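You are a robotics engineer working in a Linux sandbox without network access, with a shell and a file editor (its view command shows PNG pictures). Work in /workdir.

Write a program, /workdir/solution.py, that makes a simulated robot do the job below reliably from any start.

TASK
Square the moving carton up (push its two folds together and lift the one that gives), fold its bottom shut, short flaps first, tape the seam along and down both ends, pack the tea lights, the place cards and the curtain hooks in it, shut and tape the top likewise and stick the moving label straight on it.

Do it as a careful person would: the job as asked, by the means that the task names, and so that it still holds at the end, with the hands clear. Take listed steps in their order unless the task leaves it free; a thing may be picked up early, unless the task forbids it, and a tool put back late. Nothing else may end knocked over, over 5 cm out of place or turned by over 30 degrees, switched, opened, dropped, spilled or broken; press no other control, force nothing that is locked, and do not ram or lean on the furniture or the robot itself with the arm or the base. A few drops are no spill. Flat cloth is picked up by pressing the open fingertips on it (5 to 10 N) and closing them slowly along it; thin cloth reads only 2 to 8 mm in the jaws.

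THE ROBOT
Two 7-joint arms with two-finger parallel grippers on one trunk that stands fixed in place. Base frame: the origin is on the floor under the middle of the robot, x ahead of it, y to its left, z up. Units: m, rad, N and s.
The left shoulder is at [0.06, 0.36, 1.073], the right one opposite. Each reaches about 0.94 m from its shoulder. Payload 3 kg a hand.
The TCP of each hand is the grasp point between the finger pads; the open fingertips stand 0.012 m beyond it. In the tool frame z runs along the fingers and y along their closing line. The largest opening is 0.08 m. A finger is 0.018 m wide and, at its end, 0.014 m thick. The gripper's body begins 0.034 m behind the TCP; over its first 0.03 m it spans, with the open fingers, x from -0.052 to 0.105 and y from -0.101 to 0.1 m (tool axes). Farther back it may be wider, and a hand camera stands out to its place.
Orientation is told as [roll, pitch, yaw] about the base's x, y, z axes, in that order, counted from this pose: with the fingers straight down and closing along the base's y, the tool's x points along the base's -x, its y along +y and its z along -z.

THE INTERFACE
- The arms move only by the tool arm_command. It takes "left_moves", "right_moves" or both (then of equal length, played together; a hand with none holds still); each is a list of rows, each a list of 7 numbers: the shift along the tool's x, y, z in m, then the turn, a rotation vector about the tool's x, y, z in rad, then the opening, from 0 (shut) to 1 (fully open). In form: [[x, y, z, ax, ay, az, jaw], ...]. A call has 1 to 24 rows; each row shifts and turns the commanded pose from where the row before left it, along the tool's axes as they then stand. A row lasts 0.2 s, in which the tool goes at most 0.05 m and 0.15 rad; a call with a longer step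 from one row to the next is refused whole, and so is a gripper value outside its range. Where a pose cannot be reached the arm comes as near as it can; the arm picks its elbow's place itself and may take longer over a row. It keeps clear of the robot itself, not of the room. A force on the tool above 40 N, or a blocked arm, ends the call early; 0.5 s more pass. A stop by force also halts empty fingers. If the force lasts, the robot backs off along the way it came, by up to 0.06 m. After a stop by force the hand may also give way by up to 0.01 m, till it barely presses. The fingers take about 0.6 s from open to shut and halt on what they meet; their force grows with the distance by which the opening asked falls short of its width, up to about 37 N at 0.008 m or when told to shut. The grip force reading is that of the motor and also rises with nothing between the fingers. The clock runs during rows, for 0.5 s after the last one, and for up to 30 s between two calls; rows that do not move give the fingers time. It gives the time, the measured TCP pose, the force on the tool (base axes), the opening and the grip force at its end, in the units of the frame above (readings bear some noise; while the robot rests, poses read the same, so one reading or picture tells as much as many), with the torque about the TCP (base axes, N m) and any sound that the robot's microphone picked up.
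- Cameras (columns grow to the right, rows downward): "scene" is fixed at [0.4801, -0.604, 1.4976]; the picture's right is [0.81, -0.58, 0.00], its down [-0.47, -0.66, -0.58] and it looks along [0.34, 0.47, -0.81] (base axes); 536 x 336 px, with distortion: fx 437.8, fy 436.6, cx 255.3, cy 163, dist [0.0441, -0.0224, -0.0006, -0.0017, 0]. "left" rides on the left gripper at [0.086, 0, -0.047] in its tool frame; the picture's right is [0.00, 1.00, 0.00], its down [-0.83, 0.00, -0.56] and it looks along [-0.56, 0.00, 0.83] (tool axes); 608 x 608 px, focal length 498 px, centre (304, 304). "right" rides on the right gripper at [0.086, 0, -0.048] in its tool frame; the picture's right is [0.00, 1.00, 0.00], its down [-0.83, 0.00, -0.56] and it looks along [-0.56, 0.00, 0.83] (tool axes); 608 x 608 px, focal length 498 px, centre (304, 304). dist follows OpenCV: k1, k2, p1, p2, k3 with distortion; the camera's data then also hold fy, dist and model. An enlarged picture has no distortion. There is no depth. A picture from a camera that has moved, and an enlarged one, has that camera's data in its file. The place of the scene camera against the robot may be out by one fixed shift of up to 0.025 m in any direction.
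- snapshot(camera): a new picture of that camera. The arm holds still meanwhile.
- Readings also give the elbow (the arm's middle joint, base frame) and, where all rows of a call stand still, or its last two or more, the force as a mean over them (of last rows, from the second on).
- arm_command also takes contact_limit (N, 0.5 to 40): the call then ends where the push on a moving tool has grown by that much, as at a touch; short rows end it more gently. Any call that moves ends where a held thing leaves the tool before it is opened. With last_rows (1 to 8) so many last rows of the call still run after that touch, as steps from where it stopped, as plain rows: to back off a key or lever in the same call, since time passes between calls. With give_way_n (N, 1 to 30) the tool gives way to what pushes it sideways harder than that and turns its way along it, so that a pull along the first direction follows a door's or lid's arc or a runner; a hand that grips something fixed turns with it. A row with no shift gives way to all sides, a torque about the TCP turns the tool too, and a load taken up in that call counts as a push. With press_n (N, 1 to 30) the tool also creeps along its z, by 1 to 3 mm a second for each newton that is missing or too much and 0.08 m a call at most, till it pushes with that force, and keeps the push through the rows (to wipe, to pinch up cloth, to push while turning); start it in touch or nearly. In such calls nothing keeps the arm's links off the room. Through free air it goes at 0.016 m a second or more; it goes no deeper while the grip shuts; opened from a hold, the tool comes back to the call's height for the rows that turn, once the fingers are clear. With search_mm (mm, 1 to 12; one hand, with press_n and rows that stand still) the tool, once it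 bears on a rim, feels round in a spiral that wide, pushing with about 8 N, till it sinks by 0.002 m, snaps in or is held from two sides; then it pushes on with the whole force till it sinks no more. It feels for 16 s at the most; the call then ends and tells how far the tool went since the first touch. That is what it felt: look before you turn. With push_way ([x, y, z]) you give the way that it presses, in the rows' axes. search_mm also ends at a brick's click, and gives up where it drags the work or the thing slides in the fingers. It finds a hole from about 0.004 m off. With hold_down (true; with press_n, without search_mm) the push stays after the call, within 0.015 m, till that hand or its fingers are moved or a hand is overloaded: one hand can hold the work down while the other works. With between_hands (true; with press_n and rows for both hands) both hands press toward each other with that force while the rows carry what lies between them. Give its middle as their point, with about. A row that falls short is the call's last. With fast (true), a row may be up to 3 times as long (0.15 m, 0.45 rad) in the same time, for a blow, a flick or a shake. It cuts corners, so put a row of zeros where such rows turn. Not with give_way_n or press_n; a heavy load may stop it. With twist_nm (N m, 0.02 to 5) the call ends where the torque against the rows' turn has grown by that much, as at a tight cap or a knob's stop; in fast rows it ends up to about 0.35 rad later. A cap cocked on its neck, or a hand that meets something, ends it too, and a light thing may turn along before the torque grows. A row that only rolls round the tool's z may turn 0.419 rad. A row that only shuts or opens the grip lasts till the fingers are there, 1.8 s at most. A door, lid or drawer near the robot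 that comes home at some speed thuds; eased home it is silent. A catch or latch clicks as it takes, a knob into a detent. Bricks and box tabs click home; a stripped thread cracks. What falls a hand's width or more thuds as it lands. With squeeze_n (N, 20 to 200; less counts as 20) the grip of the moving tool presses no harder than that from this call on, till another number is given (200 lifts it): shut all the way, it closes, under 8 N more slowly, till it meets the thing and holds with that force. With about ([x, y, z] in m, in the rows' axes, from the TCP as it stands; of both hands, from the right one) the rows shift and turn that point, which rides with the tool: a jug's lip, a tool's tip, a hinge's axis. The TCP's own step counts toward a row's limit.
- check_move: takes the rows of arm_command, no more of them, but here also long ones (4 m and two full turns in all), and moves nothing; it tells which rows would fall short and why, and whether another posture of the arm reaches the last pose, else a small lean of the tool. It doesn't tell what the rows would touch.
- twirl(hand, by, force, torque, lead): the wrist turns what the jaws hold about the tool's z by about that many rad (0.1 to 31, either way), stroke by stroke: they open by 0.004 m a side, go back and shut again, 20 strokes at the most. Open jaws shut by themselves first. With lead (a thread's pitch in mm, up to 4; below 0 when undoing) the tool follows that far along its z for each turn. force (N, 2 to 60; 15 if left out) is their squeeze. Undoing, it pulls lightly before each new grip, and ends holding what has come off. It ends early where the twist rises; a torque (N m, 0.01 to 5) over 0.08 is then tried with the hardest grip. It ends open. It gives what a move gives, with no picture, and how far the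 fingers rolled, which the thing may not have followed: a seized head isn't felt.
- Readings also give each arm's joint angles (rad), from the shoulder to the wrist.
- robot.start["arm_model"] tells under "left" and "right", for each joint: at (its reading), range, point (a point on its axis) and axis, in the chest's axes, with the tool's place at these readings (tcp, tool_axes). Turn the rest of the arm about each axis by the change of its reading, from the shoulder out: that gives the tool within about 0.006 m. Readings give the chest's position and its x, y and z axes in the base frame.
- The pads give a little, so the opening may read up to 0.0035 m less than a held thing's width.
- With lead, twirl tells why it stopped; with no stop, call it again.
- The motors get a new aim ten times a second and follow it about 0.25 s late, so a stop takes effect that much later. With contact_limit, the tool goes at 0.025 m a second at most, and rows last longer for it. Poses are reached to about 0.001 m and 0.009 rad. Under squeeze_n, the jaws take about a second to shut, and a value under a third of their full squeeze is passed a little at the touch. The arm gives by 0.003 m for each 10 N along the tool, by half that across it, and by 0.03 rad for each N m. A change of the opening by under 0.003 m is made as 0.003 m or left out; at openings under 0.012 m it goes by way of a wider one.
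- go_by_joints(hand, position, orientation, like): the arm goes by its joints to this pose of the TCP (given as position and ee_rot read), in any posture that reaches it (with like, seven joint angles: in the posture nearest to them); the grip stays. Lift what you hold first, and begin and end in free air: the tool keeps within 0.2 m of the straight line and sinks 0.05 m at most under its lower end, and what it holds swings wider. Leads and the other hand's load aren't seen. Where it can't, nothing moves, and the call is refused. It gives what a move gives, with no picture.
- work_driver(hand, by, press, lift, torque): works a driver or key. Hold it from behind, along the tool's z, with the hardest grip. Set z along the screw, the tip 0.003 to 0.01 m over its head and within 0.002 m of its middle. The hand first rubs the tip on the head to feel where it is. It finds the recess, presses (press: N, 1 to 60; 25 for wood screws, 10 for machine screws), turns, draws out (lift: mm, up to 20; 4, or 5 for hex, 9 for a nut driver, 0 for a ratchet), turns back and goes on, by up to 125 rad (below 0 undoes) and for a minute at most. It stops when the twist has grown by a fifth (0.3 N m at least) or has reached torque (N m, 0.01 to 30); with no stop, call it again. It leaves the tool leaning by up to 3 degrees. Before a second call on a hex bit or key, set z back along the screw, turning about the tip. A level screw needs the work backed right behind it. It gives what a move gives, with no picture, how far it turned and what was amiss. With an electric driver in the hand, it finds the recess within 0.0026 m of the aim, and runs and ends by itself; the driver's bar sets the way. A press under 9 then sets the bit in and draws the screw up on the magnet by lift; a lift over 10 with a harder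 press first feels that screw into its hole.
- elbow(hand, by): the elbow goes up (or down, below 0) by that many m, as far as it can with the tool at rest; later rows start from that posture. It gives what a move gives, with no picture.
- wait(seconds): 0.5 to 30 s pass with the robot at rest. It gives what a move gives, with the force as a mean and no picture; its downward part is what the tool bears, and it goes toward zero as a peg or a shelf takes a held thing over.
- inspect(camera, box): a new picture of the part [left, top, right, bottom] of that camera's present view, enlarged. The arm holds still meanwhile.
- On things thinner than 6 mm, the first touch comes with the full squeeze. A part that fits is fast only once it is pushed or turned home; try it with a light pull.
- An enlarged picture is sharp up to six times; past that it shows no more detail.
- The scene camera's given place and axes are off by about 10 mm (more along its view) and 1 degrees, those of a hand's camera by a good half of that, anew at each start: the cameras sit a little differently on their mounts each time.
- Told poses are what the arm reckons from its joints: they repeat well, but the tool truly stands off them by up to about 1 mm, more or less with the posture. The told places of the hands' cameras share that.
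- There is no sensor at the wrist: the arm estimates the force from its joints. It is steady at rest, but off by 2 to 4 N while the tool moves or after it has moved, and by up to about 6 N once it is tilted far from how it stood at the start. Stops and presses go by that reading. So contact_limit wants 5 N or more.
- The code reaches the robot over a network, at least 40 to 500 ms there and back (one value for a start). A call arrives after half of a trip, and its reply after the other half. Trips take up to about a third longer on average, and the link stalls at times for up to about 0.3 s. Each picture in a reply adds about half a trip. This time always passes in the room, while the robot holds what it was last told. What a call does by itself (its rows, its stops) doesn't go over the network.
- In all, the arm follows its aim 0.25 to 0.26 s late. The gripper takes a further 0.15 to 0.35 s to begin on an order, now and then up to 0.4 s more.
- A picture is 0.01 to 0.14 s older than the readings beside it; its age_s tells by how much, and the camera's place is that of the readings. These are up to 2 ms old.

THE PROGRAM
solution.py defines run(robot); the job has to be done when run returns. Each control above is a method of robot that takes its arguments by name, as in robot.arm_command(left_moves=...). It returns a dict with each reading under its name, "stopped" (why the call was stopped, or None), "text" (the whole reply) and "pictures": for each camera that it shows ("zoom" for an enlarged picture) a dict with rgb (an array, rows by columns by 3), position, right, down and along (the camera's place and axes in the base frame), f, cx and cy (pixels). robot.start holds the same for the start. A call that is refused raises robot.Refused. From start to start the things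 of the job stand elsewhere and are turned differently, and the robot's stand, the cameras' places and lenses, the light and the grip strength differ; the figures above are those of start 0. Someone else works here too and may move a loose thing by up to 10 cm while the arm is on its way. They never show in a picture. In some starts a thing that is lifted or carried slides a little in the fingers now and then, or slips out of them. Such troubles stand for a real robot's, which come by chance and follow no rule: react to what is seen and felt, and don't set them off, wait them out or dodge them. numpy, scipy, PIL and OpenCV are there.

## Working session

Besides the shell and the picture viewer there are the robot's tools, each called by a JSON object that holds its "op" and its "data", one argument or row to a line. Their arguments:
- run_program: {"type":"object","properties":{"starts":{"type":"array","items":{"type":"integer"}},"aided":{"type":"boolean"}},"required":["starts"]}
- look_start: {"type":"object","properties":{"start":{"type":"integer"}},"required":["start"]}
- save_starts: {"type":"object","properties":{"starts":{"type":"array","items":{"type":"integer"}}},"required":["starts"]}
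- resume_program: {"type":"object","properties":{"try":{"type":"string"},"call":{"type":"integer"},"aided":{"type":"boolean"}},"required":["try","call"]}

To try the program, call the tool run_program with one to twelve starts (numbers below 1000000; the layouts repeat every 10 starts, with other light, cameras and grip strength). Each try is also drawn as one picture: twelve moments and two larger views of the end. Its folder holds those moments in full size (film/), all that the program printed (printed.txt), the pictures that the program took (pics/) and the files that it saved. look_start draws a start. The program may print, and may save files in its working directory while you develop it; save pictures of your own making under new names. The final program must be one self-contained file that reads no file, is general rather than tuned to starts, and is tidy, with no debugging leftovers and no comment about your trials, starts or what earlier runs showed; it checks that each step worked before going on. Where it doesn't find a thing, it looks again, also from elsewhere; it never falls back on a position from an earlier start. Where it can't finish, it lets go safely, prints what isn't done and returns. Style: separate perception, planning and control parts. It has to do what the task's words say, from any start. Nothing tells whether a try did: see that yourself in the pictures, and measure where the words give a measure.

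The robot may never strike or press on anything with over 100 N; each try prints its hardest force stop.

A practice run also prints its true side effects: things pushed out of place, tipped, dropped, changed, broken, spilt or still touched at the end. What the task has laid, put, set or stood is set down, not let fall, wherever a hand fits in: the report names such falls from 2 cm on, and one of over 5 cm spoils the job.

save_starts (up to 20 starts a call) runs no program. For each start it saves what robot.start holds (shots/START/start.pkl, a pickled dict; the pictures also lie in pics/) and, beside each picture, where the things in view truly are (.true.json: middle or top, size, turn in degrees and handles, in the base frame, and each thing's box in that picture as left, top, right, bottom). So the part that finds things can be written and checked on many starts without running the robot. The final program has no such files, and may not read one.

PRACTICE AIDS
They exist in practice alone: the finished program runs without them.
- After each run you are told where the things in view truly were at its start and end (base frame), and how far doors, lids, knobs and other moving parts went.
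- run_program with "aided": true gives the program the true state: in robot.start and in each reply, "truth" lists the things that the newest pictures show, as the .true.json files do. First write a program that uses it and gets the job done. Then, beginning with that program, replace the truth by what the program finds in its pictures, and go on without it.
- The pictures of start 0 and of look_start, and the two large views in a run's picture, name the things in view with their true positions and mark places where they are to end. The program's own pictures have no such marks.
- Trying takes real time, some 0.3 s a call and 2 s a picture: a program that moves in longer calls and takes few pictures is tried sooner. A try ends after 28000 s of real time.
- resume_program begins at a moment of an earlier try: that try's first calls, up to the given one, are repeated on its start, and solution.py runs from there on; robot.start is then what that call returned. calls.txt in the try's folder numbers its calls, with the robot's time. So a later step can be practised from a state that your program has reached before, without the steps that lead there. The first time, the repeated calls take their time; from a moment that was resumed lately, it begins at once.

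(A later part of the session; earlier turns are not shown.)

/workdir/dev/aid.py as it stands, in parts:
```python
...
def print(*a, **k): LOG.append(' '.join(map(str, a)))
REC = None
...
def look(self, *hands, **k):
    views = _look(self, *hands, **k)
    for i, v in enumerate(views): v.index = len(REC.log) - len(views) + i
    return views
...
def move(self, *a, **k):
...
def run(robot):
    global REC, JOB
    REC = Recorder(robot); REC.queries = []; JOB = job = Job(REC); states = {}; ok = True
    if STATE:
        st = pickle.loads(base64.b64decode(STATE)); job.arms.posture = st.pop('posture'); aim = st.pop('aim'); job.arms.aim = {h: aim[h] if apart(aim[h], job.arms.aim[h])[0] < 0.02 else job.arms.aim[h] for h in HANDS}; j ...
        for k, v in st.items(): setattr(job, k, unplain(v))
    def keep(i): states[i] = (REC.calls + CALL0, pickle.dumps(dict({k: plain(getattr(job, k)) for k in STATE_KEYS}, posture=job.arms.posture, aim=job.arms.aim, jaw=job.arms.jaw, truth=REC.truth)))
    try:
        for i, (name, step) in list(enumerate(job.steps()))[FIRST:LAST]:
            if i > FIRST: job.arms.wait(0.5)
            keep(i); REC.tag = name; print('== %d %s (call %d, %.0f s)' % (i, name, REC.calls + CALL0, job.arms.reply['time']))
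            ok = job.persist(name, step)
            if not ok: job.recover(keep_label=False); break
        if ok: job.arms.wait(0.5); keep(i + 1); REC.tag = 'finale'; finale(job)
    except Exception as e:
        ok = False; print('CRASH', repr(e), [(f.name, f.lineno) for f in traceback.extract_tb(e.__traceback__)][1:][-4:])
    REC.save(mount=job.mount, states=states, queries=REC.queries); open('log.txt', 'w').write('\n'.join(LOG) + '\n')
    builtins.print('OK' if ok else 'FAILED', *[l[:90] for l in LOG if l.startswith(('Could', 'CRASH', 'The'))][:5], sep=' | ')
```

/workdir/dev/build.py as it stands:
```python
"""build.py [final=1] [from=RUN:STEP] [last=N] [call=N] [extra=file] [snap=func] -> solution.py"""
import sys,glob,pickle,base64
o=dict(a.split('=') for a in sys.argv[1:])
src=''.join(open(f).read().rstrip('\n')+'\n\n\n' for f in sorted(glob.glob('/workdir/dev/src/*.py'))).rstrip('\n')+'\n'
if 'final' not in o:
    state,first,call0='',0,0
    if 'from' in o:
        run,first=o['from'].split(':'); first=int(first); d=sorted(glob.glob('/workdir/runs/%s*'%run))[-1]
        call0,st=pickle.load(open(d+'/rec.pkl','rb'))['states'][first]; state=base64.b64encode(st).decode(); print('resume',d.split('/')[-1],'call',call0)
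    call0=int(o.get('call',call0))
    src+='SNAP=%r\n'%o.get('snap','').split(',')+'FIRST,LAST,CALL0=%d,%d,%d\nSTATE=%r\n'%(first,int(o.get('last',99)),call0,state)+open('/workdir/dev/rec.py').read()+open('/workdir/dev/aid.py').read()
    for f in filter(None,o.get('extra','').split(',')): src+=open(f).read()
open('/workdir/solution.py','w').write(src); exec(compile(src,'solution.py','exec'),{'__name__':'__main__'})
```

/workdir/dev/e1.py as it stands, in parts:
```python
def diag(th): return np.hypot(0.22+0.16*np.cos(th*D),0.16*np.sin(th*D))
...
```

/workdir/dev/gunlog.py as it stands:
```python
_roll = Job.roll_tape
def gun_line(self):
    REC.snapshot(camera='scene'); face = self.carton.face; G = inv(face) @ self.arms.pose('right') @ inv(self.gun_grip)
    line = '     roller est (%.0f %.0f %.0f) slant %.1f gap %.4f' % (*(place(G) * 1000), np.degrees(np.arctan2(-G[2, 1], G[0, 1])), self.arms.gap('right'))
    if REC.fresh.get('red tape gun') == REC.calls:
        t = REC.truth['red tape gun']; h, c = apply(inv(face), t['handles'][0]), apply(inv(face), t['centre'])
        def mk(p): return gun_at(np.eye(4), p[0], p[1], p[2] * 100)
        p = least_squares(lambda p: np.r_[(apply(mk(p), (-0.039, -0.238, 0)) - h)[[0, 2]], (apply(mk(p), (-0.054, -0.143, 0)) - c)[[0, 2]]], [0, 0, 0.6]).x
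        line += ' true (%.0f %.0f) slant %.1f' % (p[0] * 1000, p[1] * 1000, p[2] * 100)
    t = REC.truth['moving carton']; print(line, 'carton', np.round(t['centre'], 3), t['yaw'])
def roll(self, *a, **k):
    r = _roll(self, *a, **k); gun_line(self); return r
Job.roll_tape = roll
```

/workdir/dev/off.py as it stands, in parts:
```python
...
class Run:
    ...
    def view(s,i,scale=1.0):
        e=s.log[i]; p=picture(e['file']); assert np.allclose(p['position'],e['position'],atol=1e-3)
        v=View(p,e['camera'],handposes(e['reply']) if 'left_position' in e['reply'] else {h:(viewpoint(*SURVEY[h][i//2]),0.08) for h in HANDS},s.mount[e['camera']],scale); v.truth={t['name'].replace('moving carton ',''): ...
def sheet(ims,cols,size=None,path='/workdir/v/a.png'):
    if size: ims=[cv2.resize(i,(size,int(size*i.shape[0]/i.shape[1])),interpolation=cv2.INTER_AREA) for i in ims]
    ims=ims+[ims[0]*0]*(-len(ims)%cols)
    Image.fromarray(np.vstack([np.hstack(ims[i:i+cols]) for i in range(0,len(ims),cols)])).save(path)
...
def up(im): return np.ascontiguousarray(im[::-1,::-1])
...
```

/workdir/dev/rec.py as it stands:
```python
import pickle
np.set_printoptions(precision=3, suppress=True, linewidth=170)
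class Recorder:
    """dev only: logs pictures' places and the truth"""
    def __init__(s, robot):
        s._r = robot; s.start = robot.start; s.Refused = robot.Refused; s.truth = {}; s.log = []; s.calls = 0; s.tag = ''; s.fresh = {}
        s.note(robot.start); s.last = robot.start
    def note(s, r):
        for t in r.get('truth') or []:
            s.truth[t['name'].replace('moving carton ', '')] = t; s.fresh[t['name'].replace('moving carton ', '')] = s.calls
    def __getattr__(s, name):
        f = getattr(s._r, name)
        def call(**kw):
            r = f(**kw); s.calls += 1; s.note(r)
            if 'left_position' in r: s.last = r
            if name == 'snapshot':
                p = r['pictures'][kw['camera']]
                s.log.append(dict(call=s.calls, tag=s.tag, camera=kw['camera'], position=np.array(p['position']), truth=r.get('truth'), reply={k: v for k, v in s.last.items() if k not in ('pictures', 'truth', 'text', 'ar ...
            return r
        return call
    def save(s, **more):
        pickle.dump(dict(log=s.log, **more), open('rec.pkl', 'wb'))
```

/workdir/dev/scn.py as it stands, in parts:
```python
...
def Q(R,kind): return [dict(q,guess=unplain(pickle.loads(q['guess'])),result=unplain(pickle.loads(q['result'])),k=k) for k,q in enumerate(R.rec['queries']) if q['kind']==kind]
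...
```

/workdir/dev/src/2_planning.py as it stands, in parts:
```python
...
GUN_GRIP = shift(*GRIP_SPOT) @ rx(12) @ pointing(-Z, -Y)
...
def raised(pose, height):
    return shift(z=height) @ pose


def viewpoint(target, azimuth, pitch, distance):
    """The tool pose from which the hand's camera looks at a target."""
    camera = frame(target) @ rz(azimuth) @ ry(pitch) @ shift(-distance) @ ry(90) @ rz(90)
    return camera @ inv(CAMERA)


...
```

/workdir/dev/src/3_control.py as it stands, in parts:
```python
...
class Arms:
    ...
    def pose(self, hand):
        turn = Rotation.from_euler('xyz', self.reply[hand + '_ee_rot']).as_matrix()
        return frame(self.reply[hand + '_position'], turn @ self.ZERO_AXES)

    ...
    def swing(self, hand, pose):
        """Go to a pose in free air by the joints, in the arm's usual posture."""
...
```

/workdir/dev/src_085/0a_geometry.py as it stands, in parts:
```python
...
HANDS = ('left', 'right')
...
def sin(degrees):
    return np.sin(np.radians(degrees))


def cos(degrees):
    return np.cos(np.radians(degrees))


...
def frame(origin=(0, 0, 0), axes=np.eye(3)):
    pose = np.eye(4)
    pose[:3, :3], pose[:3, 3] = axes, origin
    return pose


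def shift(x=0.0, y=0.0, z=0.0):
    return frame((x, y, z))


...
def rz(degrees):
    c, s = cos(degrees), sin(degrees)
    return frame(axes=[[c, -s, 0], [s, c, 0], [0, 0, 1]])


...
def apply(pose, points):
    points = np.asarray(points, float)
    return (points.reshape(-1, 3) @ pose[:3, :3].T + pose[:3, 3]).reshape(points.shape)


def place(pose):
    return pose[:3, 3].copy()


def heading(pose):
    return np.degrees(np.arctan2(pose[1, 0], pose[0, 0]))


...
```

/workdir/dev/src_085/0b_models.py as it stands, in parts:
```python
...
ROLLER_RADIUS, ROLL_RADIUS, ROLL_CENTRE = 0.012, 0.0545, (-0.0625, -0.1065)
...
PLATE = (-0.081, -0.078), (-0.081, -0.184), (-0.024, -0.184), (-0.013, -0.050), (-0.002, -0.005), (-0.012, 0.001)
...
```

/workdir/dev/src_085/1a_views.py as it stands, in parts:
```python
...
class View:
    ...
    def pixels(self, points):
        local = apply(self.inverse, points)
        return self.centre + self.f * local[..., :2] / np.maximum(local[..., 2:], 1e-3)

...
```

```bash
cd /workdir; cat $(ls -d runs/* | tail -1)/log.txt | cut -c1-200
```

```text
== 8 tape the bottom (call 145, 401 s)
  tape gun p0 r0.12 s0.71 moved (0 -0 0.1) err (1 7 1.8)
   #151 take:1512  gap 0.0218 
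  held gun p1 s0.57 [ 0.  -1.2  0.8] 0.2 true [-0.  -2.7  0.9] 0.2
  carton p2 s0.50 (0.659 -0.224 0.871|-5) moved (1 -1 -1.4) c92 [86 86 50 50] err (2 -0 -1.3) c+0 [-2, -2, -2, 0] tilt 90
   #161 start_tape:1735  r F[ 0  0 -5] e[1 0 1] 
   #162 start_tape:1737  l F[ 0  0 11] e[ 0 -1  8] r F[ 0  0 -5] e[1 0 1] 
   #163 start_tape:1740  l F[ 0  0 11] e[ 0 -1  8] r F[ 1  0 -6] e[1 0 1] 
   #164 roll_tape:1728  l F[ 0  0 11] e[ 0 -1  8] r F[ 1  0 -6] e[0 0 0] 
     roller est (126 -0 -42) slant 87.7 gap 0.0218 true (132 -41) slant 86.2 carton [ 0.66  -0.141  0.871] 175.0
   #166 roll_tape:1728  l F[ 0  0 11] e[ 0 -1  8] r F[ 2 -1 -5] e[0 0 0] 
     roller est (116 0 4) slant 87.7 gap 0.0218 true (122 6) slant 86.2 carton [ 0.66  -0.141  0.871] 175.0
   #168 roll_tape:1728  l F[ 0  0 11] e[ 0 -1  7] r F[ 2 -1 -1] e[0 0 0] rip
     roller est (108 -0 7) slant 86.5 gap 0.0218 true (115 9) slant 84.9 carton [ 0.66  -0.141  0.871] 175.0
   #170 roll_tape:1728  l F[ 1  0 11] e[ 0 -1  8] r F[ 0 -1 -1] e[0 0 0] rip
     roller est (42 1 10) slant 88.4 gap 0.0218 true (49 12) slant 86.7 carton [ 0.66  -0.141  0.871] 175.0
   #172 start_tape:1744  r F[ 0 -1  0] e[0 0 0] rip
  carton p7 s0.50 (0.657 -0.220 0.871|-5) moved (-2 4 0.4) c93 [90 90 90 90] err (2 1 0.0) c+1 [0, 0, 0, 0] tilt 90
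   #176 finish_tape:1750  l F[-2  2 13] e[ 0 -1  8] 
   #177 roll_tape:1728  l F[-2  1 12] e[ 0 -1  8] r F[ 2 -1  2] e[0 0 0] rip
     roller est (22 0 9) slant 79.6 gap 0.0218 true (28 12) slant 78.0 carton [ 0.66  -0.141  0.871] 175.0
   #180 roll_tape:1728  l F[-2  1 12] e[ 0 -1  8] r F[1 0 2] e[0 0 0] rip
     roller est (-19 -1 8) slant 59.5 gap 0.0218 true (-11 13) slant 57.3 carton [ 0.66  -0.141  0.871] 175.0
   #183 roll_tape:1728  l F[-2  0 12] e[ 0 -1  8] r F[1 0 1] e[0 0 0] rip
     roller est (-70 -1 7) slant 35.1 gap 0.0218 true (-68 13) slant 33.8 carton [ 0.66  -0.141  0.871] 175.0
   #185 roll_tape:1728  l F[-1  1 12] e[ 0 -1  8] r F[ 0 -1  2] e[0 0 0] r LIM4 q[-0.5 -0.5 0.4 3.  1.8 1.6 -0.5] rip
     roller est (-114 0 7) slant 25.4 gap 0.0218 true (-111 14) slant 23.5 carton [ 0.66  -0.141  0.871] 175.0
   #187 roll_tape:1728  l F[-1  1 12] e[ 0 -1  8] r F[-3 -1  3] e[0 0 0] r LIM4 q[-0.5 -0.5 0.4 3.  1.8 1.6 -0.5] 
     roller est (-121 1 -1) slant 25.5 gap 0.0218 true (-120 5) slant 24.1 carton [ 0.66  -0.141  0.871] 175.0
   #189 roll_tape:1728  l F[ 4  0 12] e[2 1 8] r F[ 0  1 -5] e[0 0 0] r LIM4 q[-0.5 -0.3 0.5 3.  1.8 1.5 -0.6] rip
     roller est (-126 -2 -47) slant 26.6 gap 0.0230 true (-132 -50) slant 28.7 carton [ 0.664 -0.137  0.872] 178.0
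   #191 finish_tape:1753  l F[ 2  0 12] e[2 0 8] r LIM4 q[-0.5 -0.9 0.3 2.9 1.7 1.6 0.2] snap
  carton p14 s0.29 NOTSEEN err (-5 -1 -3.0) c+1 [0, 0, 0, 0] tilt 90
  carton p15 s0.23 NOTSEEN err (-5 -1 -3.0) c+1 [0, 0, 0, 0] tilt 90
  carton p16 s0.30 NOTSEEN err (-5 -1 -3.0) c+1 [0, 0, 0, 0] tilt 90
Could not tape the bottom: the carton cannot be seen
   #202 recover:1460  r LIM4 q[-0.5 -0.9 0.3 2.9 1.7 1.6 0.2] 
  carton p17,18 s0.48 (0.664 -0.218 0.871|-1) moved (7 3 3.7) c91 [90 90 90 90] err (1 1 0.7) c-1 [0, 0, 0, 0] tilt 90
  tape gun p19 r0.12 s0.70 moved (-0 5 1.6) err (1 6 1.4)
   #217 take:1512  gap 0.0218 
  held gun p20 s0.55 [ 0.  -2.2  0.4] 0.4 true [ 0.  -3.7  0.3] 0.2
  carton p21 s0.29 NOTSEEN err (1 1 0.7) c-1 [0, 0, 0, 0] tilt 90
  carton p22 s0.39 (0.661 -0.218 0.871|-3) moved (-3 -0 -1.6) c93 [90 90 90 90] err (-1 1 -0.9) c+1 [0, 0, 0, 0] tilt 90
   #229 start_tape:1735  r F[-2  0 -5] e[0 1 0] 
   #230 start_tape:1737  l F[ 1  2 10] e[ 0 -1  8] r F[-1  0 -5] e[0 1 0] 
   #231 start_tape:1740  l F[ 0  2 11] e[ 0 -1  8] r F[-1 -1 -4] e[0 0 0] 
   #232 roll_tape:1728  l F[ 0  2 11] e[ 0 -1  8] r F[ 0 -1 -6] e[0 0 0] 
     roller est (122 1 -42) slant 87.6 gap 0.0218 true (127 -40) slant 86.2 carton [ 0.662 -0.137  0.871] 178.0
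   #234 roll_tape:1728  l F[ 1  2 11] e[ 0 -1  8] r F[ 2  1 -5] e[0 0 0] 
     roller est (114 -0 4) slant 86.9 gap 0.0218 true (121 7) slant 85.1 carton [ 0.662 -0.137  0.871] 178.0
   #236 roll_tape:1728  l F[ 1  2 10] e[ 0 -1  8] r F[2 0 2] e[0 0 0] rip
     roller est (102 -0 10) slant 88.2 gap 0.0218 true (110 12) slant 86.2 carton [ 0.663 -0.137  0.871] 178.0
   #238 roll_tape:1728  l F[ 1  2 11] e[ 0 -1  8] r F[ 1 -1 -1] e[0 0 0] rip
     roller est (47 -0 10) slant 87.3 gap 0.0218 true (54 12) slant 85.6 carton [ 0.662 -0.137  0.871] 178.0
   #240 start_tape:1744  r F[ 0 -2 -1] e[0 0 0] 
  carton p27 s0.45 (0.662 -0.217 0.871|-3) moved (1 0 -0.5) c93 [90 90 90 90] err (2 2 -0.4) c+2 [0, 0, 0, 0] tilt 90
   #243 finish_tape:1749  rip
   #244 finish_tape:1750  l F[-2 -1 12] e[ 0 -1  8] 
   #245 roll_tape:1728  l F[-2 -1 12] e[ 0 -1  8] r F[-2 -2 -1] e[0 0 0] rip
     roller est (19 -0 9) slant 79.9 gap 0.0218 true (25 13) slant 78.6 carton [ 0.662 -0.137  0.871] 177.0
   #248 roll_tape:1728  l F[-2 -1 12] e[ 0 -1  8] r F[0 0 2] e[0 0 0] rip
     roller est (-18 0 8) slant 59.6 gap 0.0218 true (-14 13) slant 58.2 carton [ 0.663 -0.137  0.871] 177.0
   #251 roll_tape:1728  l F[-2 -1 12] e[ 0 -1  8] r F[0 0 1] e[0 0 0] rip
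     roller est (-69 -1 7) slant 34.5 gap 0.0218 true (-68 13) slant 33.3 carton [ 0.663 -0.137  0.871] 177.0
   #253 roll_tape:1728  l F[-2 -1 12] e[ 0 -1  8] r F[-2  0  2] e[0 0 0] r LIM4 q[-0.5 -0.5 0.4 2.9 1.7 1.6 -0.5] rip
     roller est (-115 -0 5) slant 26.0 gap 0.0218 true (-113 13) slant 24.2 carton [ 0.663 -0.137  0.871] 177.0
   #255 roll_tape:1728  l F[-2 -1 12] e[ 1 -1  8] r F[-4  0  1] e[0 0 0] r LIM4 q[-0.5 -0.5 0.4 3.  1.7 1.6 -0.5] 
     roller est (-121 0 -1) slant 25.6 gap 0.0218 true (-120 5) slant 24.3 carton [ 0.663 -0.137  0.871] 177.0
   #257 roll_tape:1728  l F[ 3  0 12] e[3 0 8] r F[ 0  0 -5] e[0 0 0] r LIM4 q[-0.6 -0.3 0.5 3.  1.7 1.6 -0.7] rip
     roller est (-131 -1 -46) slant 26.2 gap 0.0230 true (-139 -50) slant 28.7 carton [ 0.667 -0.135  0.871] 179.0
   #259 finish_tape:1753  l F[ 2 -1 12] e[3 0 8] snap
  carton p34 s0.31 NOTSEEN err (-4 -0 -2.4) c+2 [0, 0, 0, 0] tilt 90
  carton p35 s0.31 NOTSEEN err (-4 -0 -2.4) c+2 [0, 0, 0, 0] tilt 90
  carton p36 s0.29 NOTSEEN err (-4 -0 -2.4) c+2 [0, 0, 0, 0] tilt 90
Could not tape the bottom: the carton cannot be seen
   #273 set_down:1524  TOUCH 
  carton p37,38 s0.47 (0.669 -0.215 0.871|0) moved (6 2 3.4) c91 [90 90 90 90] err (3 2 1.1) c-1 [0, 0, 0, 0] tilt 90
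  tape gun p39 r0.12 s0.66 moved (-3 4 1.4) err (-0 8 1.8)
   #285 take:1512  gap 0.0218 
  held gun p40 s0.54 [-0.  -0.7 -0.2] 0.1 true [ 0.  -2.1 -1.5] -0.3
  carton p41 s0.32 NOTSEEN err (3 2 1.1) c-1 [0, 0, 0, 0] tilt 90
  carton p42 s0.39 (0.666 -0.216 0.871|-2) moved (-3 -0 -1.7) c93 [90 90 90 90] err (-0 1 -0.6) c+1 [0, 0, 0, 0] tilt 90
   #297 start_tape:1735  r F[-1  0 -4] e[0 1 0] 
   #298 start_tape:1737  l F[ 0  1 10] e[ 0 -1  8] r F[-1  0 -3] e[0 1 1] 
   #299 start_tape:1740  l F[-1  0 11] e[0 0 8] r F[ 0  0 -6] e[1 0 0] 
   #300 roll_tape:1728  l F[-1  0 11] e[0 0 8] r F[ 0  0 -6] e[0 0 0] 
     roller est (124 -0 -43) slant 87.7 gap 0.0218 true (130 -42) slant 86.2 carton [ 0.665 -0.135  0.871] 179.0
   #302 roll_tape:1728  l F[-1  0 11] e[0 0 8] r F[ 1  0 -4] e[0 0 0] 
     roller est (115 0 4) slant 87.0 gap 0.0218 true (121 5) slant 85.5 carton [ 0.665 -0.135  0.871] 179.0
   #304 roll_tape:1728  l F[-1  0 10] e[ 0 -1  8] r F[ 2  0 -1] e[0 0 0] rip
     roller est (109 -0 10) slant 86.9 gap 0.0218 true (116 11) slant 84.9 carton [ 0.665 -0.135  0.871] 179.0
   #306 roll_tape:1728  l F[-1  0 11] e[0 0 8] r F[ 1  0 -2] e[0 0 0] rip
     roller est (41 0 11) slant 88.5 gap 0.0218 true (48 13) slant 86.8 carton [ 0.665 -0.135  0.871] 179.0
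   #308 start_tape:1744  r F[1 0 0] e[0 0 0] rip
  carton p47 s0.46 (0.667 -0.216 0.871|-2) moved (1 -0 -0.5) c93 [90 90 90 90] err (1 0 -1.1) c+2 [0, 0, 0, 0] tilt 90
   #312 finish_tape:1750  l F[-1 -1 13] e[0 0 8] 
   #313 roll_tape:1728  l F[-1 -1 14] e[0 0 8] r F[ 0  0 -2] e[0 0 0] rip
     roller est (20 -1 11) slant 80.3 gap 0.0218 true (27 13) slant 78.6 carton [ 0.665 -0.135  0.871] 179.0
   #316 roll_tape:1728  l F[-1 -1 14] e[0 0 8] r F[2 0 3] e[0 0 0] rip
     roller est (-18 -1 9) slant 59.4 gap 0.0218 true (-14 13) slant 58.2 carton [ 0.665 -0.135  0.871] 179.0
   #319 roll_tape:1728  l F[-1 -1 13] e[0 0 8] r F[ 0 -1  3] e[0 0 0] rip
     roller est (-69 0 8) slant 34.5 gap 0.0218 true (-65 14) slant 32.6 carton [ 0.665 -0.135  0.871] 179.0
   #321 roll_tape:1728  l F[-1 -1 13] e[0 0 8] r F[-2  0  3] e[0 0 0] rip
     roller est (-115 1 7) slant 26.1 gap 0.0218 true (-112 14) slant 24.3 carton [ 0.665 -0.135  0.871] 179.0
   #323 roll_tape:1728  l F[-1 -1 14] e[1 0 8] r F[-4  0  4] e[0 0 0] r LIM4 q[-0.5 -0.4 0.4 2.9 1.7 1.6 -0.5] 
     roller est (-122 -0 -1) slant 25.6 gap 0.0218 true (-118 7) slant 23.6 carton [ 0.665 -0.135  0.871] 179.0
   #325 roll_tape:1728  l F[ 4 -1 13] e[3 1 8] r F[ 0  0 -4] e[0 0 0] r LIM4 q[-0.6 -0.3 0.4 3.  1.7 1.6 -0.7] rip
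     roller est (-137 -1 -48) slant 26.8 gap 0.0234 true (-147 -52) slant 29.9 carton [ 0.669 -0.132  0.871] -180.0
   #327 finish_tape:1753  l F[ 4 -1 13] e[3 1 8] snap
  carton p54 s0.34 NOTSEEN err (-4 -2 -2.1) c+2 [0, 0, 0, 0] tilt 90
  carton p55 s0.32 NOTSEEN err (-4 -2 -2.1) c+2 [0, 0, 0, 0] tilt 90
  carton p56 s0.32 NOTSEEN err (-4 -2 -2.1) c+2 [0, 0, 0, 0] tilt 90
Could not tape the bottom: the carton cannot be seen
   #341 set_down:1524  TOUCH 
  carton p57,58 s0.47 (0.673 -0.213 0.871|1) moved (6 3 3.5) c91 [90 90 90 90] err (3 1 1.4) c-1 [0, 0, 0, 0] tilt 90
  tape gun p59 r0.12 s0.69 moved (-4 4 1.5) err (1 6 1.3)
   #353 take:1512  gap 0.0218 
  held gun p60 s0.52 [ 0.  -1.8  0.3] 0.4 true [ 0.  -2.5  0.8] 0.3
  carton p61 s0.33 NOTSEEN err (3 1 1.4) c-1 [0, 0, 0, 0] tilt 90
  carton p62 s0.39 (0.670 -0.213 0.871|-0) moved (-3 -0 -1.5) c93 [90 90 90 90] err (-0 1 -0.2) c+1 [0, 0, 0, 0] tilt 90
   #365 start_tape:1735  r F[-1  1 -4] e[0 0 1] 
   #366 start_tape:1737  l F[-2  0 11] e[ 0 -1  8] r F[-1  1 -4] e[0 0 1] 
   #367 start_tape:1740  l F[-1  0 11] e[ 0 -1  8] r F[-1  0 -4] e[0 1 1] 
   #368 roll_tape:1728  l F[-1  0 11] e[ 0 -1  8] r F[ 1 -1 -5] e[0 0 0] 
     roller est (125 -0 -42) slant 87.4 gap 0.0218 true (130 -40) slant 86.2 carton [ 0.668 -0.133  0.871] -180.0
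   #370 roll_tape:1728  l F[-1  0 11] e[ 0 -1  8] r F[ 1  0 -6] e[0 0 0] 
     roller est (114 0 3) slant 87.2 gap 0.0218 true (121 5) slant 85.5 carton [ 0.668 -0.133  0.871] -180.0
   #372 roll_tape:1728  l F[-1  0 11] e[ 0 -1  8] r F[ 2 -1  0] e[0 0 0] rip
     roller est (107 -0 10) slant 87.1 gap 0.0218 true (113 12) slant 85.7 carton [ 0.668 -0.133  0.871] -180.0
   #374 roll_tape:1728  l F[-1  0 11] e[ 0 -1  8] r F[ 1 -1 -1] e[0 0 0] rip
     roller est (41 0 11) slant 88.3 gap 0.0218 true (48 13) slant 86.8 carton [ 0.668 -0.133  0.871] -180.0
   #376 start_tape:1744  r F[ 1 -2  0] e[0 0 0] rip
  carton p67 s0.35 NOTSEEN err (-0 2 -0.2) c+1 [0, 0, 0, 0] tilt 90
  carton p68 s0.41 (0.670 -0.213 0.871|-0) moved (-0 -0 -0.0) c93 [90 90 90 90] err (-0 2 -0.2) c+1 [0, 0, 0, 0] tilt 90
   #382 finish_tape:1750  l F[-4  1 13] e[ 0 -1  8] 
   #383 roll_tape:1728  l F[-4  0 13] e[ 0 -1  8] r F[ 0  0 -1] e[0 0 0] rip
     roller est (19 1 10) slant 80.1 gap 0.0218 true (25 13) slant 78.6 carton [ 0.668 -0.134  0.871] -180.0
   #386 roll_tape:1728  l F[-3  0 13] e[ 0 -1  8] r F[-1 -1  2] e[0 0 0] rip
     roller est (-18 1 8) slant 59.4 gap 0.0218 true (-13 13) slant 57.8 carton [ 0.668 -0.134  0.871] -180.0
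   #389 roll_tape:1728  l F[-3  0 13] e[ 0 -1  8] r F[0 0 1] e[0 0 0] rip
     roller est (-69 -0 7) slant 34.7 gap 0.0218 true (-65 15) slant 32.6 carton [ 0.668 -0.134  0.871] -180.0
   #391 roll_tape:1728  l F[-3  0 12] e[ 0 -1  8] r F[-3 -1 -1] e[0 0 0] rip
     roller est (-116 1 4) slant 26.7 gap 0.0218 true (-114 12) slant 24.8 carton [ 0.668 -0.133  0.871] -180.0
   #393 roll_tape:1728  l F[-3  0 13] e[ 0 -1  8] r F[-4 -2  0] e[0 0 0] 
     roller est (-119 1 0) slant 25.0 gap 0.0218 true (-117 6) slant 23.6 carton [ 0.668 -0.133  0.871] -180.0
   #395 roll_tape:1728  l F[ 4 -1 11] e[3 1 8] r F[-7  0  7] e[0 0 0] r LIM4 q[-0.6 -0.3 0.4 2.9 1.6 1.6 -0.7] 
     roller est (-131 2 -35) slant 23.4 gap 0.0261 true (-114 7) slant 10.2 carton [ 0.671 -0.131  0.871] -179.0
   #397 finish_tape:1753  l F[ 1  0 12] e[2 0 8] 
   !! #397 the tape did not part ['finish_tape:1754', 'tape:1769'] [ 0.6  0.8  0.1  1.3  0.3  0.8 -1.1] [-0.5 -0.7  0.3  2.8  1.6  1.7  0.1]
Could not tape the bottom: the tape did not part
   #398 recover:1455  l F[ 1  0 12] e[2 0 8] 
   #403 set_down:1523  snap
```

```bash
cd /workdir; export OMP_NUM_THREADS=1 OPENBLAS_NUM_THREADS=1; ls runs/087_start79/pics | grep png | head -16 | tr '\n' ' '; grep -n "^END\|^TOP\|^LEG\|^TAPE_\|^UPRIGHT" -A1 dev/src_085/2_planning.py | cut -c1-170; grep -n "def start_tape" -A22 dev/src_085/4_job.py | tail -15
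```

```text
183_right.png 194_left.png 196_left.png 202_scene.png 204_scene.png 206_scene.png 208_scene.png 211_left.png 215_scene.png 218_scene.png 221_scene.png 223_scene.png 225_scene.png 227_scene.png 231_left.png 233_left.png 275:END = (LENGTH + PLY) / 2 + ROLLER_RADIUS
276:TOP = CLOSED - FACE + ROLLER_RADIUS
277:LEG = -0.043
278:UPRIGHT, LOW = 87.5, 25.5
279-
--
282:TAPE_APPROACH = (END + 0.012, 0.04, UPRIGHT), (END + 0.01, LEG, UPRIGHT)
283:TAPE_UP_FAR_END = (END - 0.012, LEG, UPRIGHT), (END - 0.012, TOP - 0.013, UPRIGHT)
284:TAPE_OVER_FAR_END = (END - 0.019, TOP - 0.005, UPRIGHT), (0.045, TOP - 0.005, UPRIGHT)
285:TAPE_ALONG = (0.02, TOP - 0.006, 80), (-0.02, TOP - 0.008, 60), (-0.07, TOP - 0.011, 35), (-0.105, TOP - 0.010, LOW)
286:TAPE_DOWN_NEAR_END = (-END, TOP - 0.009, LOW), (-END, -0.008, LOW), (0.008 - END, -0.014, LOW), (0.008 - END, LEG, LOW)
287:TAPE_PARTING = (-END - 0.01, LEG, 35), (-END - 0.025, LEG + 0.01, 40), (-END - 0.025, 0.08, 40)
288-
366-        arms.listen()
367-        for deeper in (0, 0.003, 0.006):
368-            arms.move(right=[self.gun(*station) for station in TAPE_APPROACH], speed=0.02)
369-            start, corner = (self.gun(x - deeper, height, slant) for x, height, slant in TAPE_UP_FAR_END)
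370-            arms.move(right=start, speed=0.003, hold=3)
371-            arms.move(right=corner, speed=0.004)
372-            if 'rip' in arms.listen():
373-                break
374-        else:
375-            raise Trouble('the tape does not stick to the far end')
376-        arms.move(right=[self.gun(*station) for station in TAPE_OVER_FAR_END], speed=0.004, hold=2)
377-        arms.move(left=[long_flap_hold(face, 90, 0.05), shift(y=0.1) @ long_flap_hold(face, 90, 0.12)[0]], speed=0.03)
378-
379-    def finish_tape(self):
380-        """While the left hand holds the carton, roll the tape along the seam and down the near end, and part it."""
```

```bash
cd /workdir; export OMP_NUM_THREADS=1 OPENBLAS_NUM_THREADS=1; cat > dev/t46.py <<'EOF'
exec(open('dev/scn.py').read())
ims=[]
R=Run('087_start79')
for i in (0,1):
    im=up(R.view(i).rgb); ims.append(im)
for n in (223,225,227):
    im=np.array(Image.open('runs/087_start79/pics/%d_scene.png'%n).convert('RGB'))[60:220,150:330]; ims.append(cv2.resize(im,(608,608),interpolation=cv2.INTER_CUBIC))
sheet(ims,3,520)
EOF
python3 dev/t46.py
```

```text
(no output)
```

View /workdir/v/a.png

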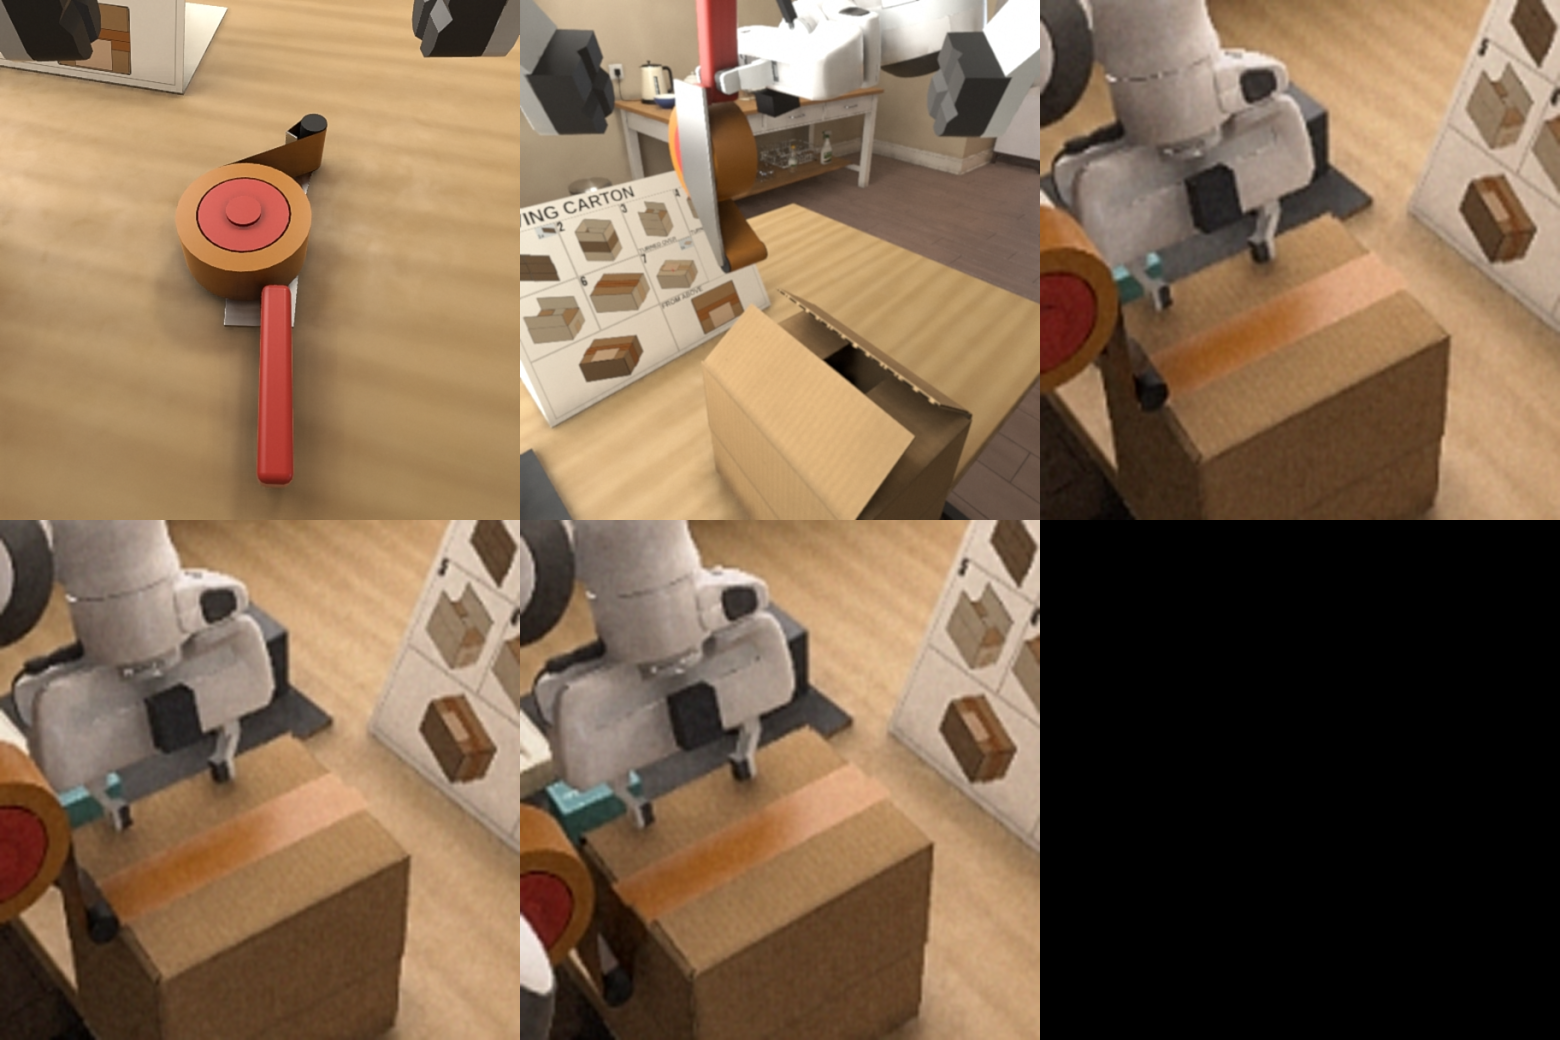

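```bash
cd /workdir; export OMP_NUM_THREADS=1 OPENBLAS_NUM_THREADS=1; cat > dev/x7.py <<'EOF'
def finale(job):
    a = job.arms; face = job.carton.face; a.jaw = {'left': 1.0, 'right': 0.0}; a.aim = {h: a.pose(h) for h in HANDS}
    REC.inspect(camera='scene', box=[150, 130, 240, 220])
    gun_line(job)
    a.move(left=raised(a.aim['left'], 0.1), slack=0.05)
    a.swing('left', viewpoint(apply(face, (-0.135, 0, -0.01)), -92, 15, 0.3)); job.look('left')
    gun_line(job)
EOF
python3 dev/build.py from=085_start79:8 call=190 last=8 extra=dev/gunlog.py,dev/x7.py; sed -i 's/        if ok: job.arms.wait(0.5); keep(i + 1);/        if ok: job.arms.wait(0.5); keep(min(LAST, 22));/' dev/aid.py;  python3 dev/build.py from=085_start79:8 call=190 last=8 extra=dev/gunlog.py,dev/x7.py; grep -n "^18[7-9]\|^19[0-1]" runs/087_start79/calls.txt
```

```text
resume 085_start79 call 145
resume 085_start79 call 145
187:187 496.9 s arm_command
188:188 497.1 s snapshot
189:189 500.7 s arm_command
190:190 501.0 s snapshot
191:191 505.2 s arm_command
```

{"op": "resume_program", "data": {
  "try": "087_start79",
  "call": 190,
  "aided": true
}}

```text
start 79: the program ran to its end; ended at 509 s after 7 calls; force stops 0; side effects: tape gun is still touched; picture: runs/088_start79/film.png
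truly, at the start (base frame, m): moving carton middle [0.725, -0.131, 0.742], turned -89.0 degrees; tea lights middle [0.657, 0.054, 0.77], turned -5.0 degrees; moving carton inside top [0.68, -0.131, 0.823], turned -89.0 degrees; place cards middle [0.631, 0.172, 0.764], turned -91.0 degrees; curtain hooks middle [0.716, 0.172, 0.766], turned -82.0 degrees; moving label middle [0.848, 0.129, 0.824], turned -87.0 degrees; moving carton back bottom flap middle [0.637, -0.292, 0.751], turned to 0.0 degrees (shut 90.0, open 0.0); moving carton right bottom flap middle [0.641, -0.322, 0.745], turned to -0.0 degrees (shut 90.0, open 0.0); moving carton back wall middle [0.728, -0.29, 0.751], turned to 178.0 degrees (shut 90.0, open 0.0); moving carton right wall middle [0.728, -0.321, 0.745], turned to 2.0 degrees (shut 90.0, open 0.0); moving carton front bottom flap middle [0.633, -0.132, 0.742], turned to 0.0 degrees (shut 90.0, open 0.0); moving carton back top flap middle [0.819, -0.289, 0.751], turned to 0.0 degrees (shut 90.0, open 0.0); moving carton left bottom flap middle [0.637, -0.102, 0.748], turned to 0.0 degrees (shut 90.0, open 0.0); moving carton left wall middle [0.724, -0.1, 0.748], turned to 2.0 degrees (shut 90.0, open 0.0); red tape gun middle [0.77, -0.477, 0.769], turned 13.0 degrees; moving carton front top flap middle [0.816, -0.129, 0.742], turned to 0.0 degrees (shut 90.0, open 0.0)
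truly, at the end (base frame, m): moving carton middle [0.663, -0.137, 0.871], turned 178.0 degrees; tea lights middle [0.657, 0.054, 0.77], turned -5.0 degrees; moving carton inside top [0.659, -0.218, 0.916], turned 178.0 degrees; place cards middle [0.631, 0.172, 0.764], turned -91.0 degrees; curtain hooks middle [0.716, 0.172, 0.766], turned -82.0 degrees; moving label middle [0.848, 0.129, 0.824], turned -87.0 degrees; red tape gun middle [0.427, -0.2, 0.987], turned -5.0 degrees; moving carton right wall middle [0.55, -0.214, 0.871], turned to 91.9 degrees (shut 90.0, open 0.0); moving carton front bottom flap middle [0.661, -0.177, 0.922], turned to 90.1 degrees (shut 90.0, open 0.0); moving carton right bottom flap middle [0.591, -0.214, 0.918], turned to 89.8 degrees (shut 90.0, open 0.0); moving carton right top flap middle [0.55, -0.214, 0.784], turned to -0.0 degrees (shut 90.0, open 0.0); moving carton back bottom flap middle [0.663, -0.26, 0.922], turned to 90.1 degrees (shut 90.0, open 0.0); moving carton front top flap middle [0.663, -0.138, 0.78], turned to 1.3 degrees (shut 90.0, open 0.0); moving carton left bottom flap middle [0.733, -0.223, 0.918], turned to 89.8 degrees (shut 90.0, open 0.0); moving carton back wall middle [0.661, -0.3, 0.871], turned to 88.1 degrees (shut 90.0, open 0.0); moving carton left wall middle [0.774, -0.223, 0.871], turned to 91.9 degrees (shut 90.0, open 0.0)
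truly, parts that move: moving carton back bottom flap turns from 90 (shut) to 0 (open) degrees: 0 at the start, 0 to 90.3 on the way, 90.1 at the end; moving carton right bottom flap turns from 90 (shut) to 0 (open) degrees: -0 at the start, -0 to 90 on the way, 89.8 at the end; moving carton back wall turns from 90 (shut) to 0 (open) degrees: 178 at the start, 88.1 to 178 on the way, 88.1 at the end; moving carton right wall turns from 90 (shut) to 0 (open) degrees: 2 at the start, 2 to 91.9 on the way, 91.9 at the end; moving carton front bottom flap turns from 90 (shut) to 0 (open) degrees: 0 at the start, 0 to 90.3 on the way, 90.1 at the end; moving carton back top flap turns from 90 (shut) to 0 (open) degrees: 0 at the start, 0 to 1.4 on the way, 0.6 at the end; moving carton left bottom flap turns from 90 (shut) to 0 (open) degrees: 0 at the start, 0 to 90 on the way, 89.8 at the end; moving carton left wall turns from 90 (shut) to 0 (open) degrees: 2 at the start, 2 to 91.9 on the way, 91.9 at the end
OK
```

```bash
cd /workdir; cat $(ls -d runs/* | tail -1)/log.txt | cut -c1-200; python3 dev/show.py 700 2 last all
```

```text
     roller est (-127 4 -47) slant 26.6 gap 0.0230 true (-133 -50) slant 28.7 carton [ 0.664 -0.137  0.872] 178.0
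   #194 finale:2136  l F[0 1 0] e[-2  0 -9] 
     roller est (-127 5 -47) slant 26.6 gap 0.0226 true (-131 -48) slant 28.1 carton [ 0.663 -0.137  0.871] 178.0
/workdir/runs/088_start79 (1400, 1576)
```

View /workdir/v/a.png

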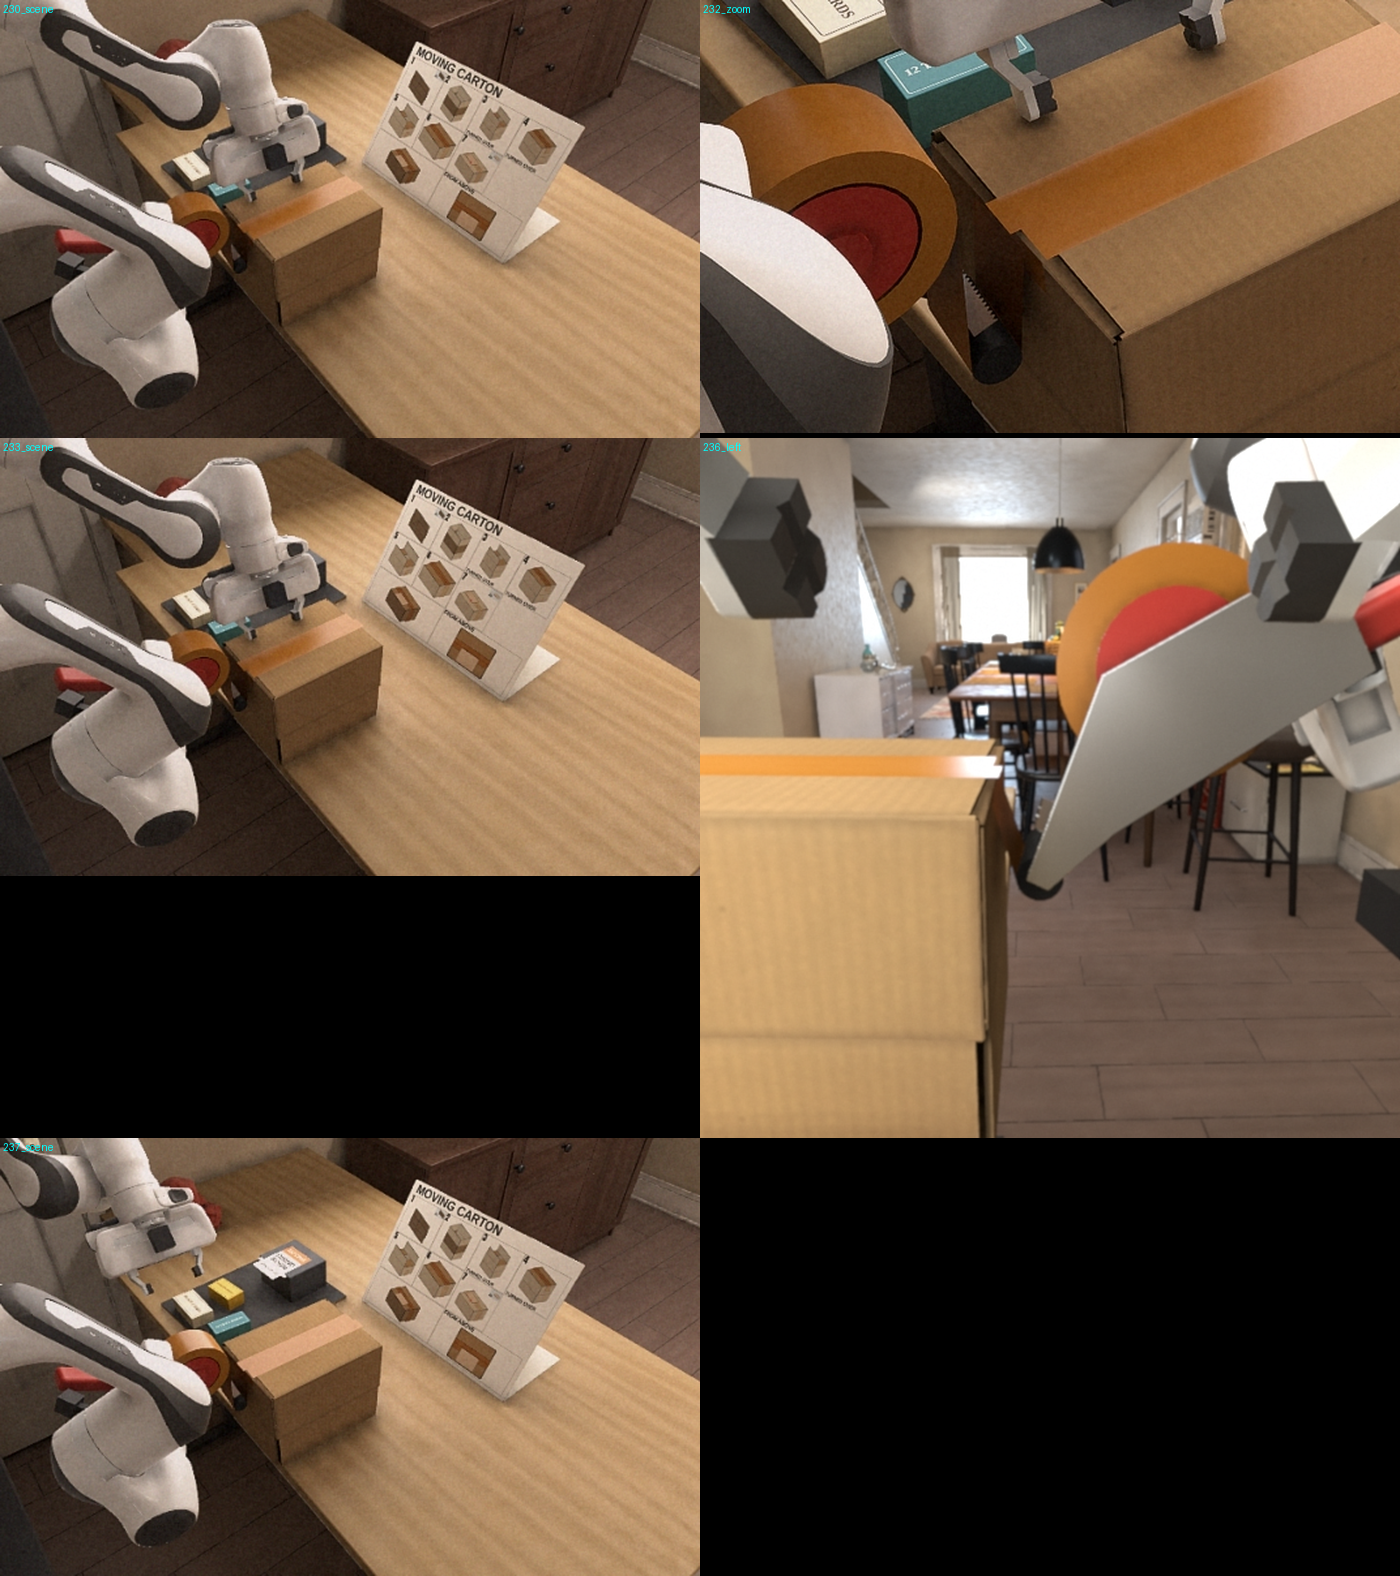

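```bash
cd /workdir; export OMP_NUM_THREADS=1 OPENBLAS_NUM_THREADS=1; cat > dev/t47.py <<'EOF'
exec(open('dev/scn.py').read())
import glob
cs=[];es=[]
for d in sorted(glob.glob('runs/08[0-5]_*')):
    try: R=Run(d.split('/')[-1])
    except Exception as e: continue
    for q in Q(R,'find'):
        if q['name']=='tape gun' and q['found'] is not None:
            t=[t for t in (R.log[q['views'][0]]['truth'] or []) if t['name']=='red tape gun']
            if not t: continue
            t=t[0]; G=frame(t['handles'][0])@rz(t['yaw']-90)@shift(0.039,0.238)
            cs.append(apply(inv(G),t['centre'])); D=inv(G)@q['found']; es.append([*place(D)[:2]*1000,heading(D), *(apply(D,(-0.039,-0.19,0))-(-0.039,-0.19,0))[:2]*1000])
print(len(cs),np.mean(cs,0)*1000,np.std(cs,0)*1000, t); print(np.mean(es,0),np.std(es,0))
R=Run('088_start79'); i=[i for i,e in enumerate(R.log) if e['camera']=='left'][0]; v=R.view(i)
rep=R.log[i]['reply']; P=frame(rep['right_position'],Rotation.from_euler('xyz',rep['right_ee_rot']).as_matrix()@np.diag([-1.,1,-1])); G=P@inv(GUN_GRIP)
im=cv2.resize(v.rgb,None,fx=3,fy=3,interpolation=cv2.INTER_CUBIC)
def draw(pts,c):
    for u in v.pixels(pts): cv2.circle(im,tuple(int(x) for x in (u+0.5)*3),2,c,-1)
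a=np.arange(0,360,10)
for z in (-0.026,0.024): draw(apply(G,np.c_[0.012*cos(a),0.012*sin(a),a*0+z]),(0,255,0) if z<0 else (0,0,255))
draw(apply(G,np.c_[ROLL_CENTRE[0]+ROLL_RADIUS*cos(a),ROLL_CENTRE[1]+ROLL_RADIUS*sin(a),a*0-0.024]),(0,255,0))
draw(apply(G,np.c_[np.array(PLATE),[-0.029]*6]),(255,0,0))
Image.fromarray(up(im)[200:1400,600:1800]).save('v/a.png')
EOF
python3 dev/t47.py
```

```text
64 [ -56.152 -144.468    0.   ] [0.667 0.405 0.   ] {'name': 'red tape gun', 'centre': [0.772, -0.475, 0.769], 'size': [0.307, 0.125, 0.058], 'yaw': 14.0, 'tilt': 0, 'foot_top_z': [0.74, 0.798], 'handles': [[0.685, -0.514, 0.769]]}
[-5.501  0.683  1.356 -0.991 -0.177] [1.909 1.477 0.564 1.011 1.305]
```

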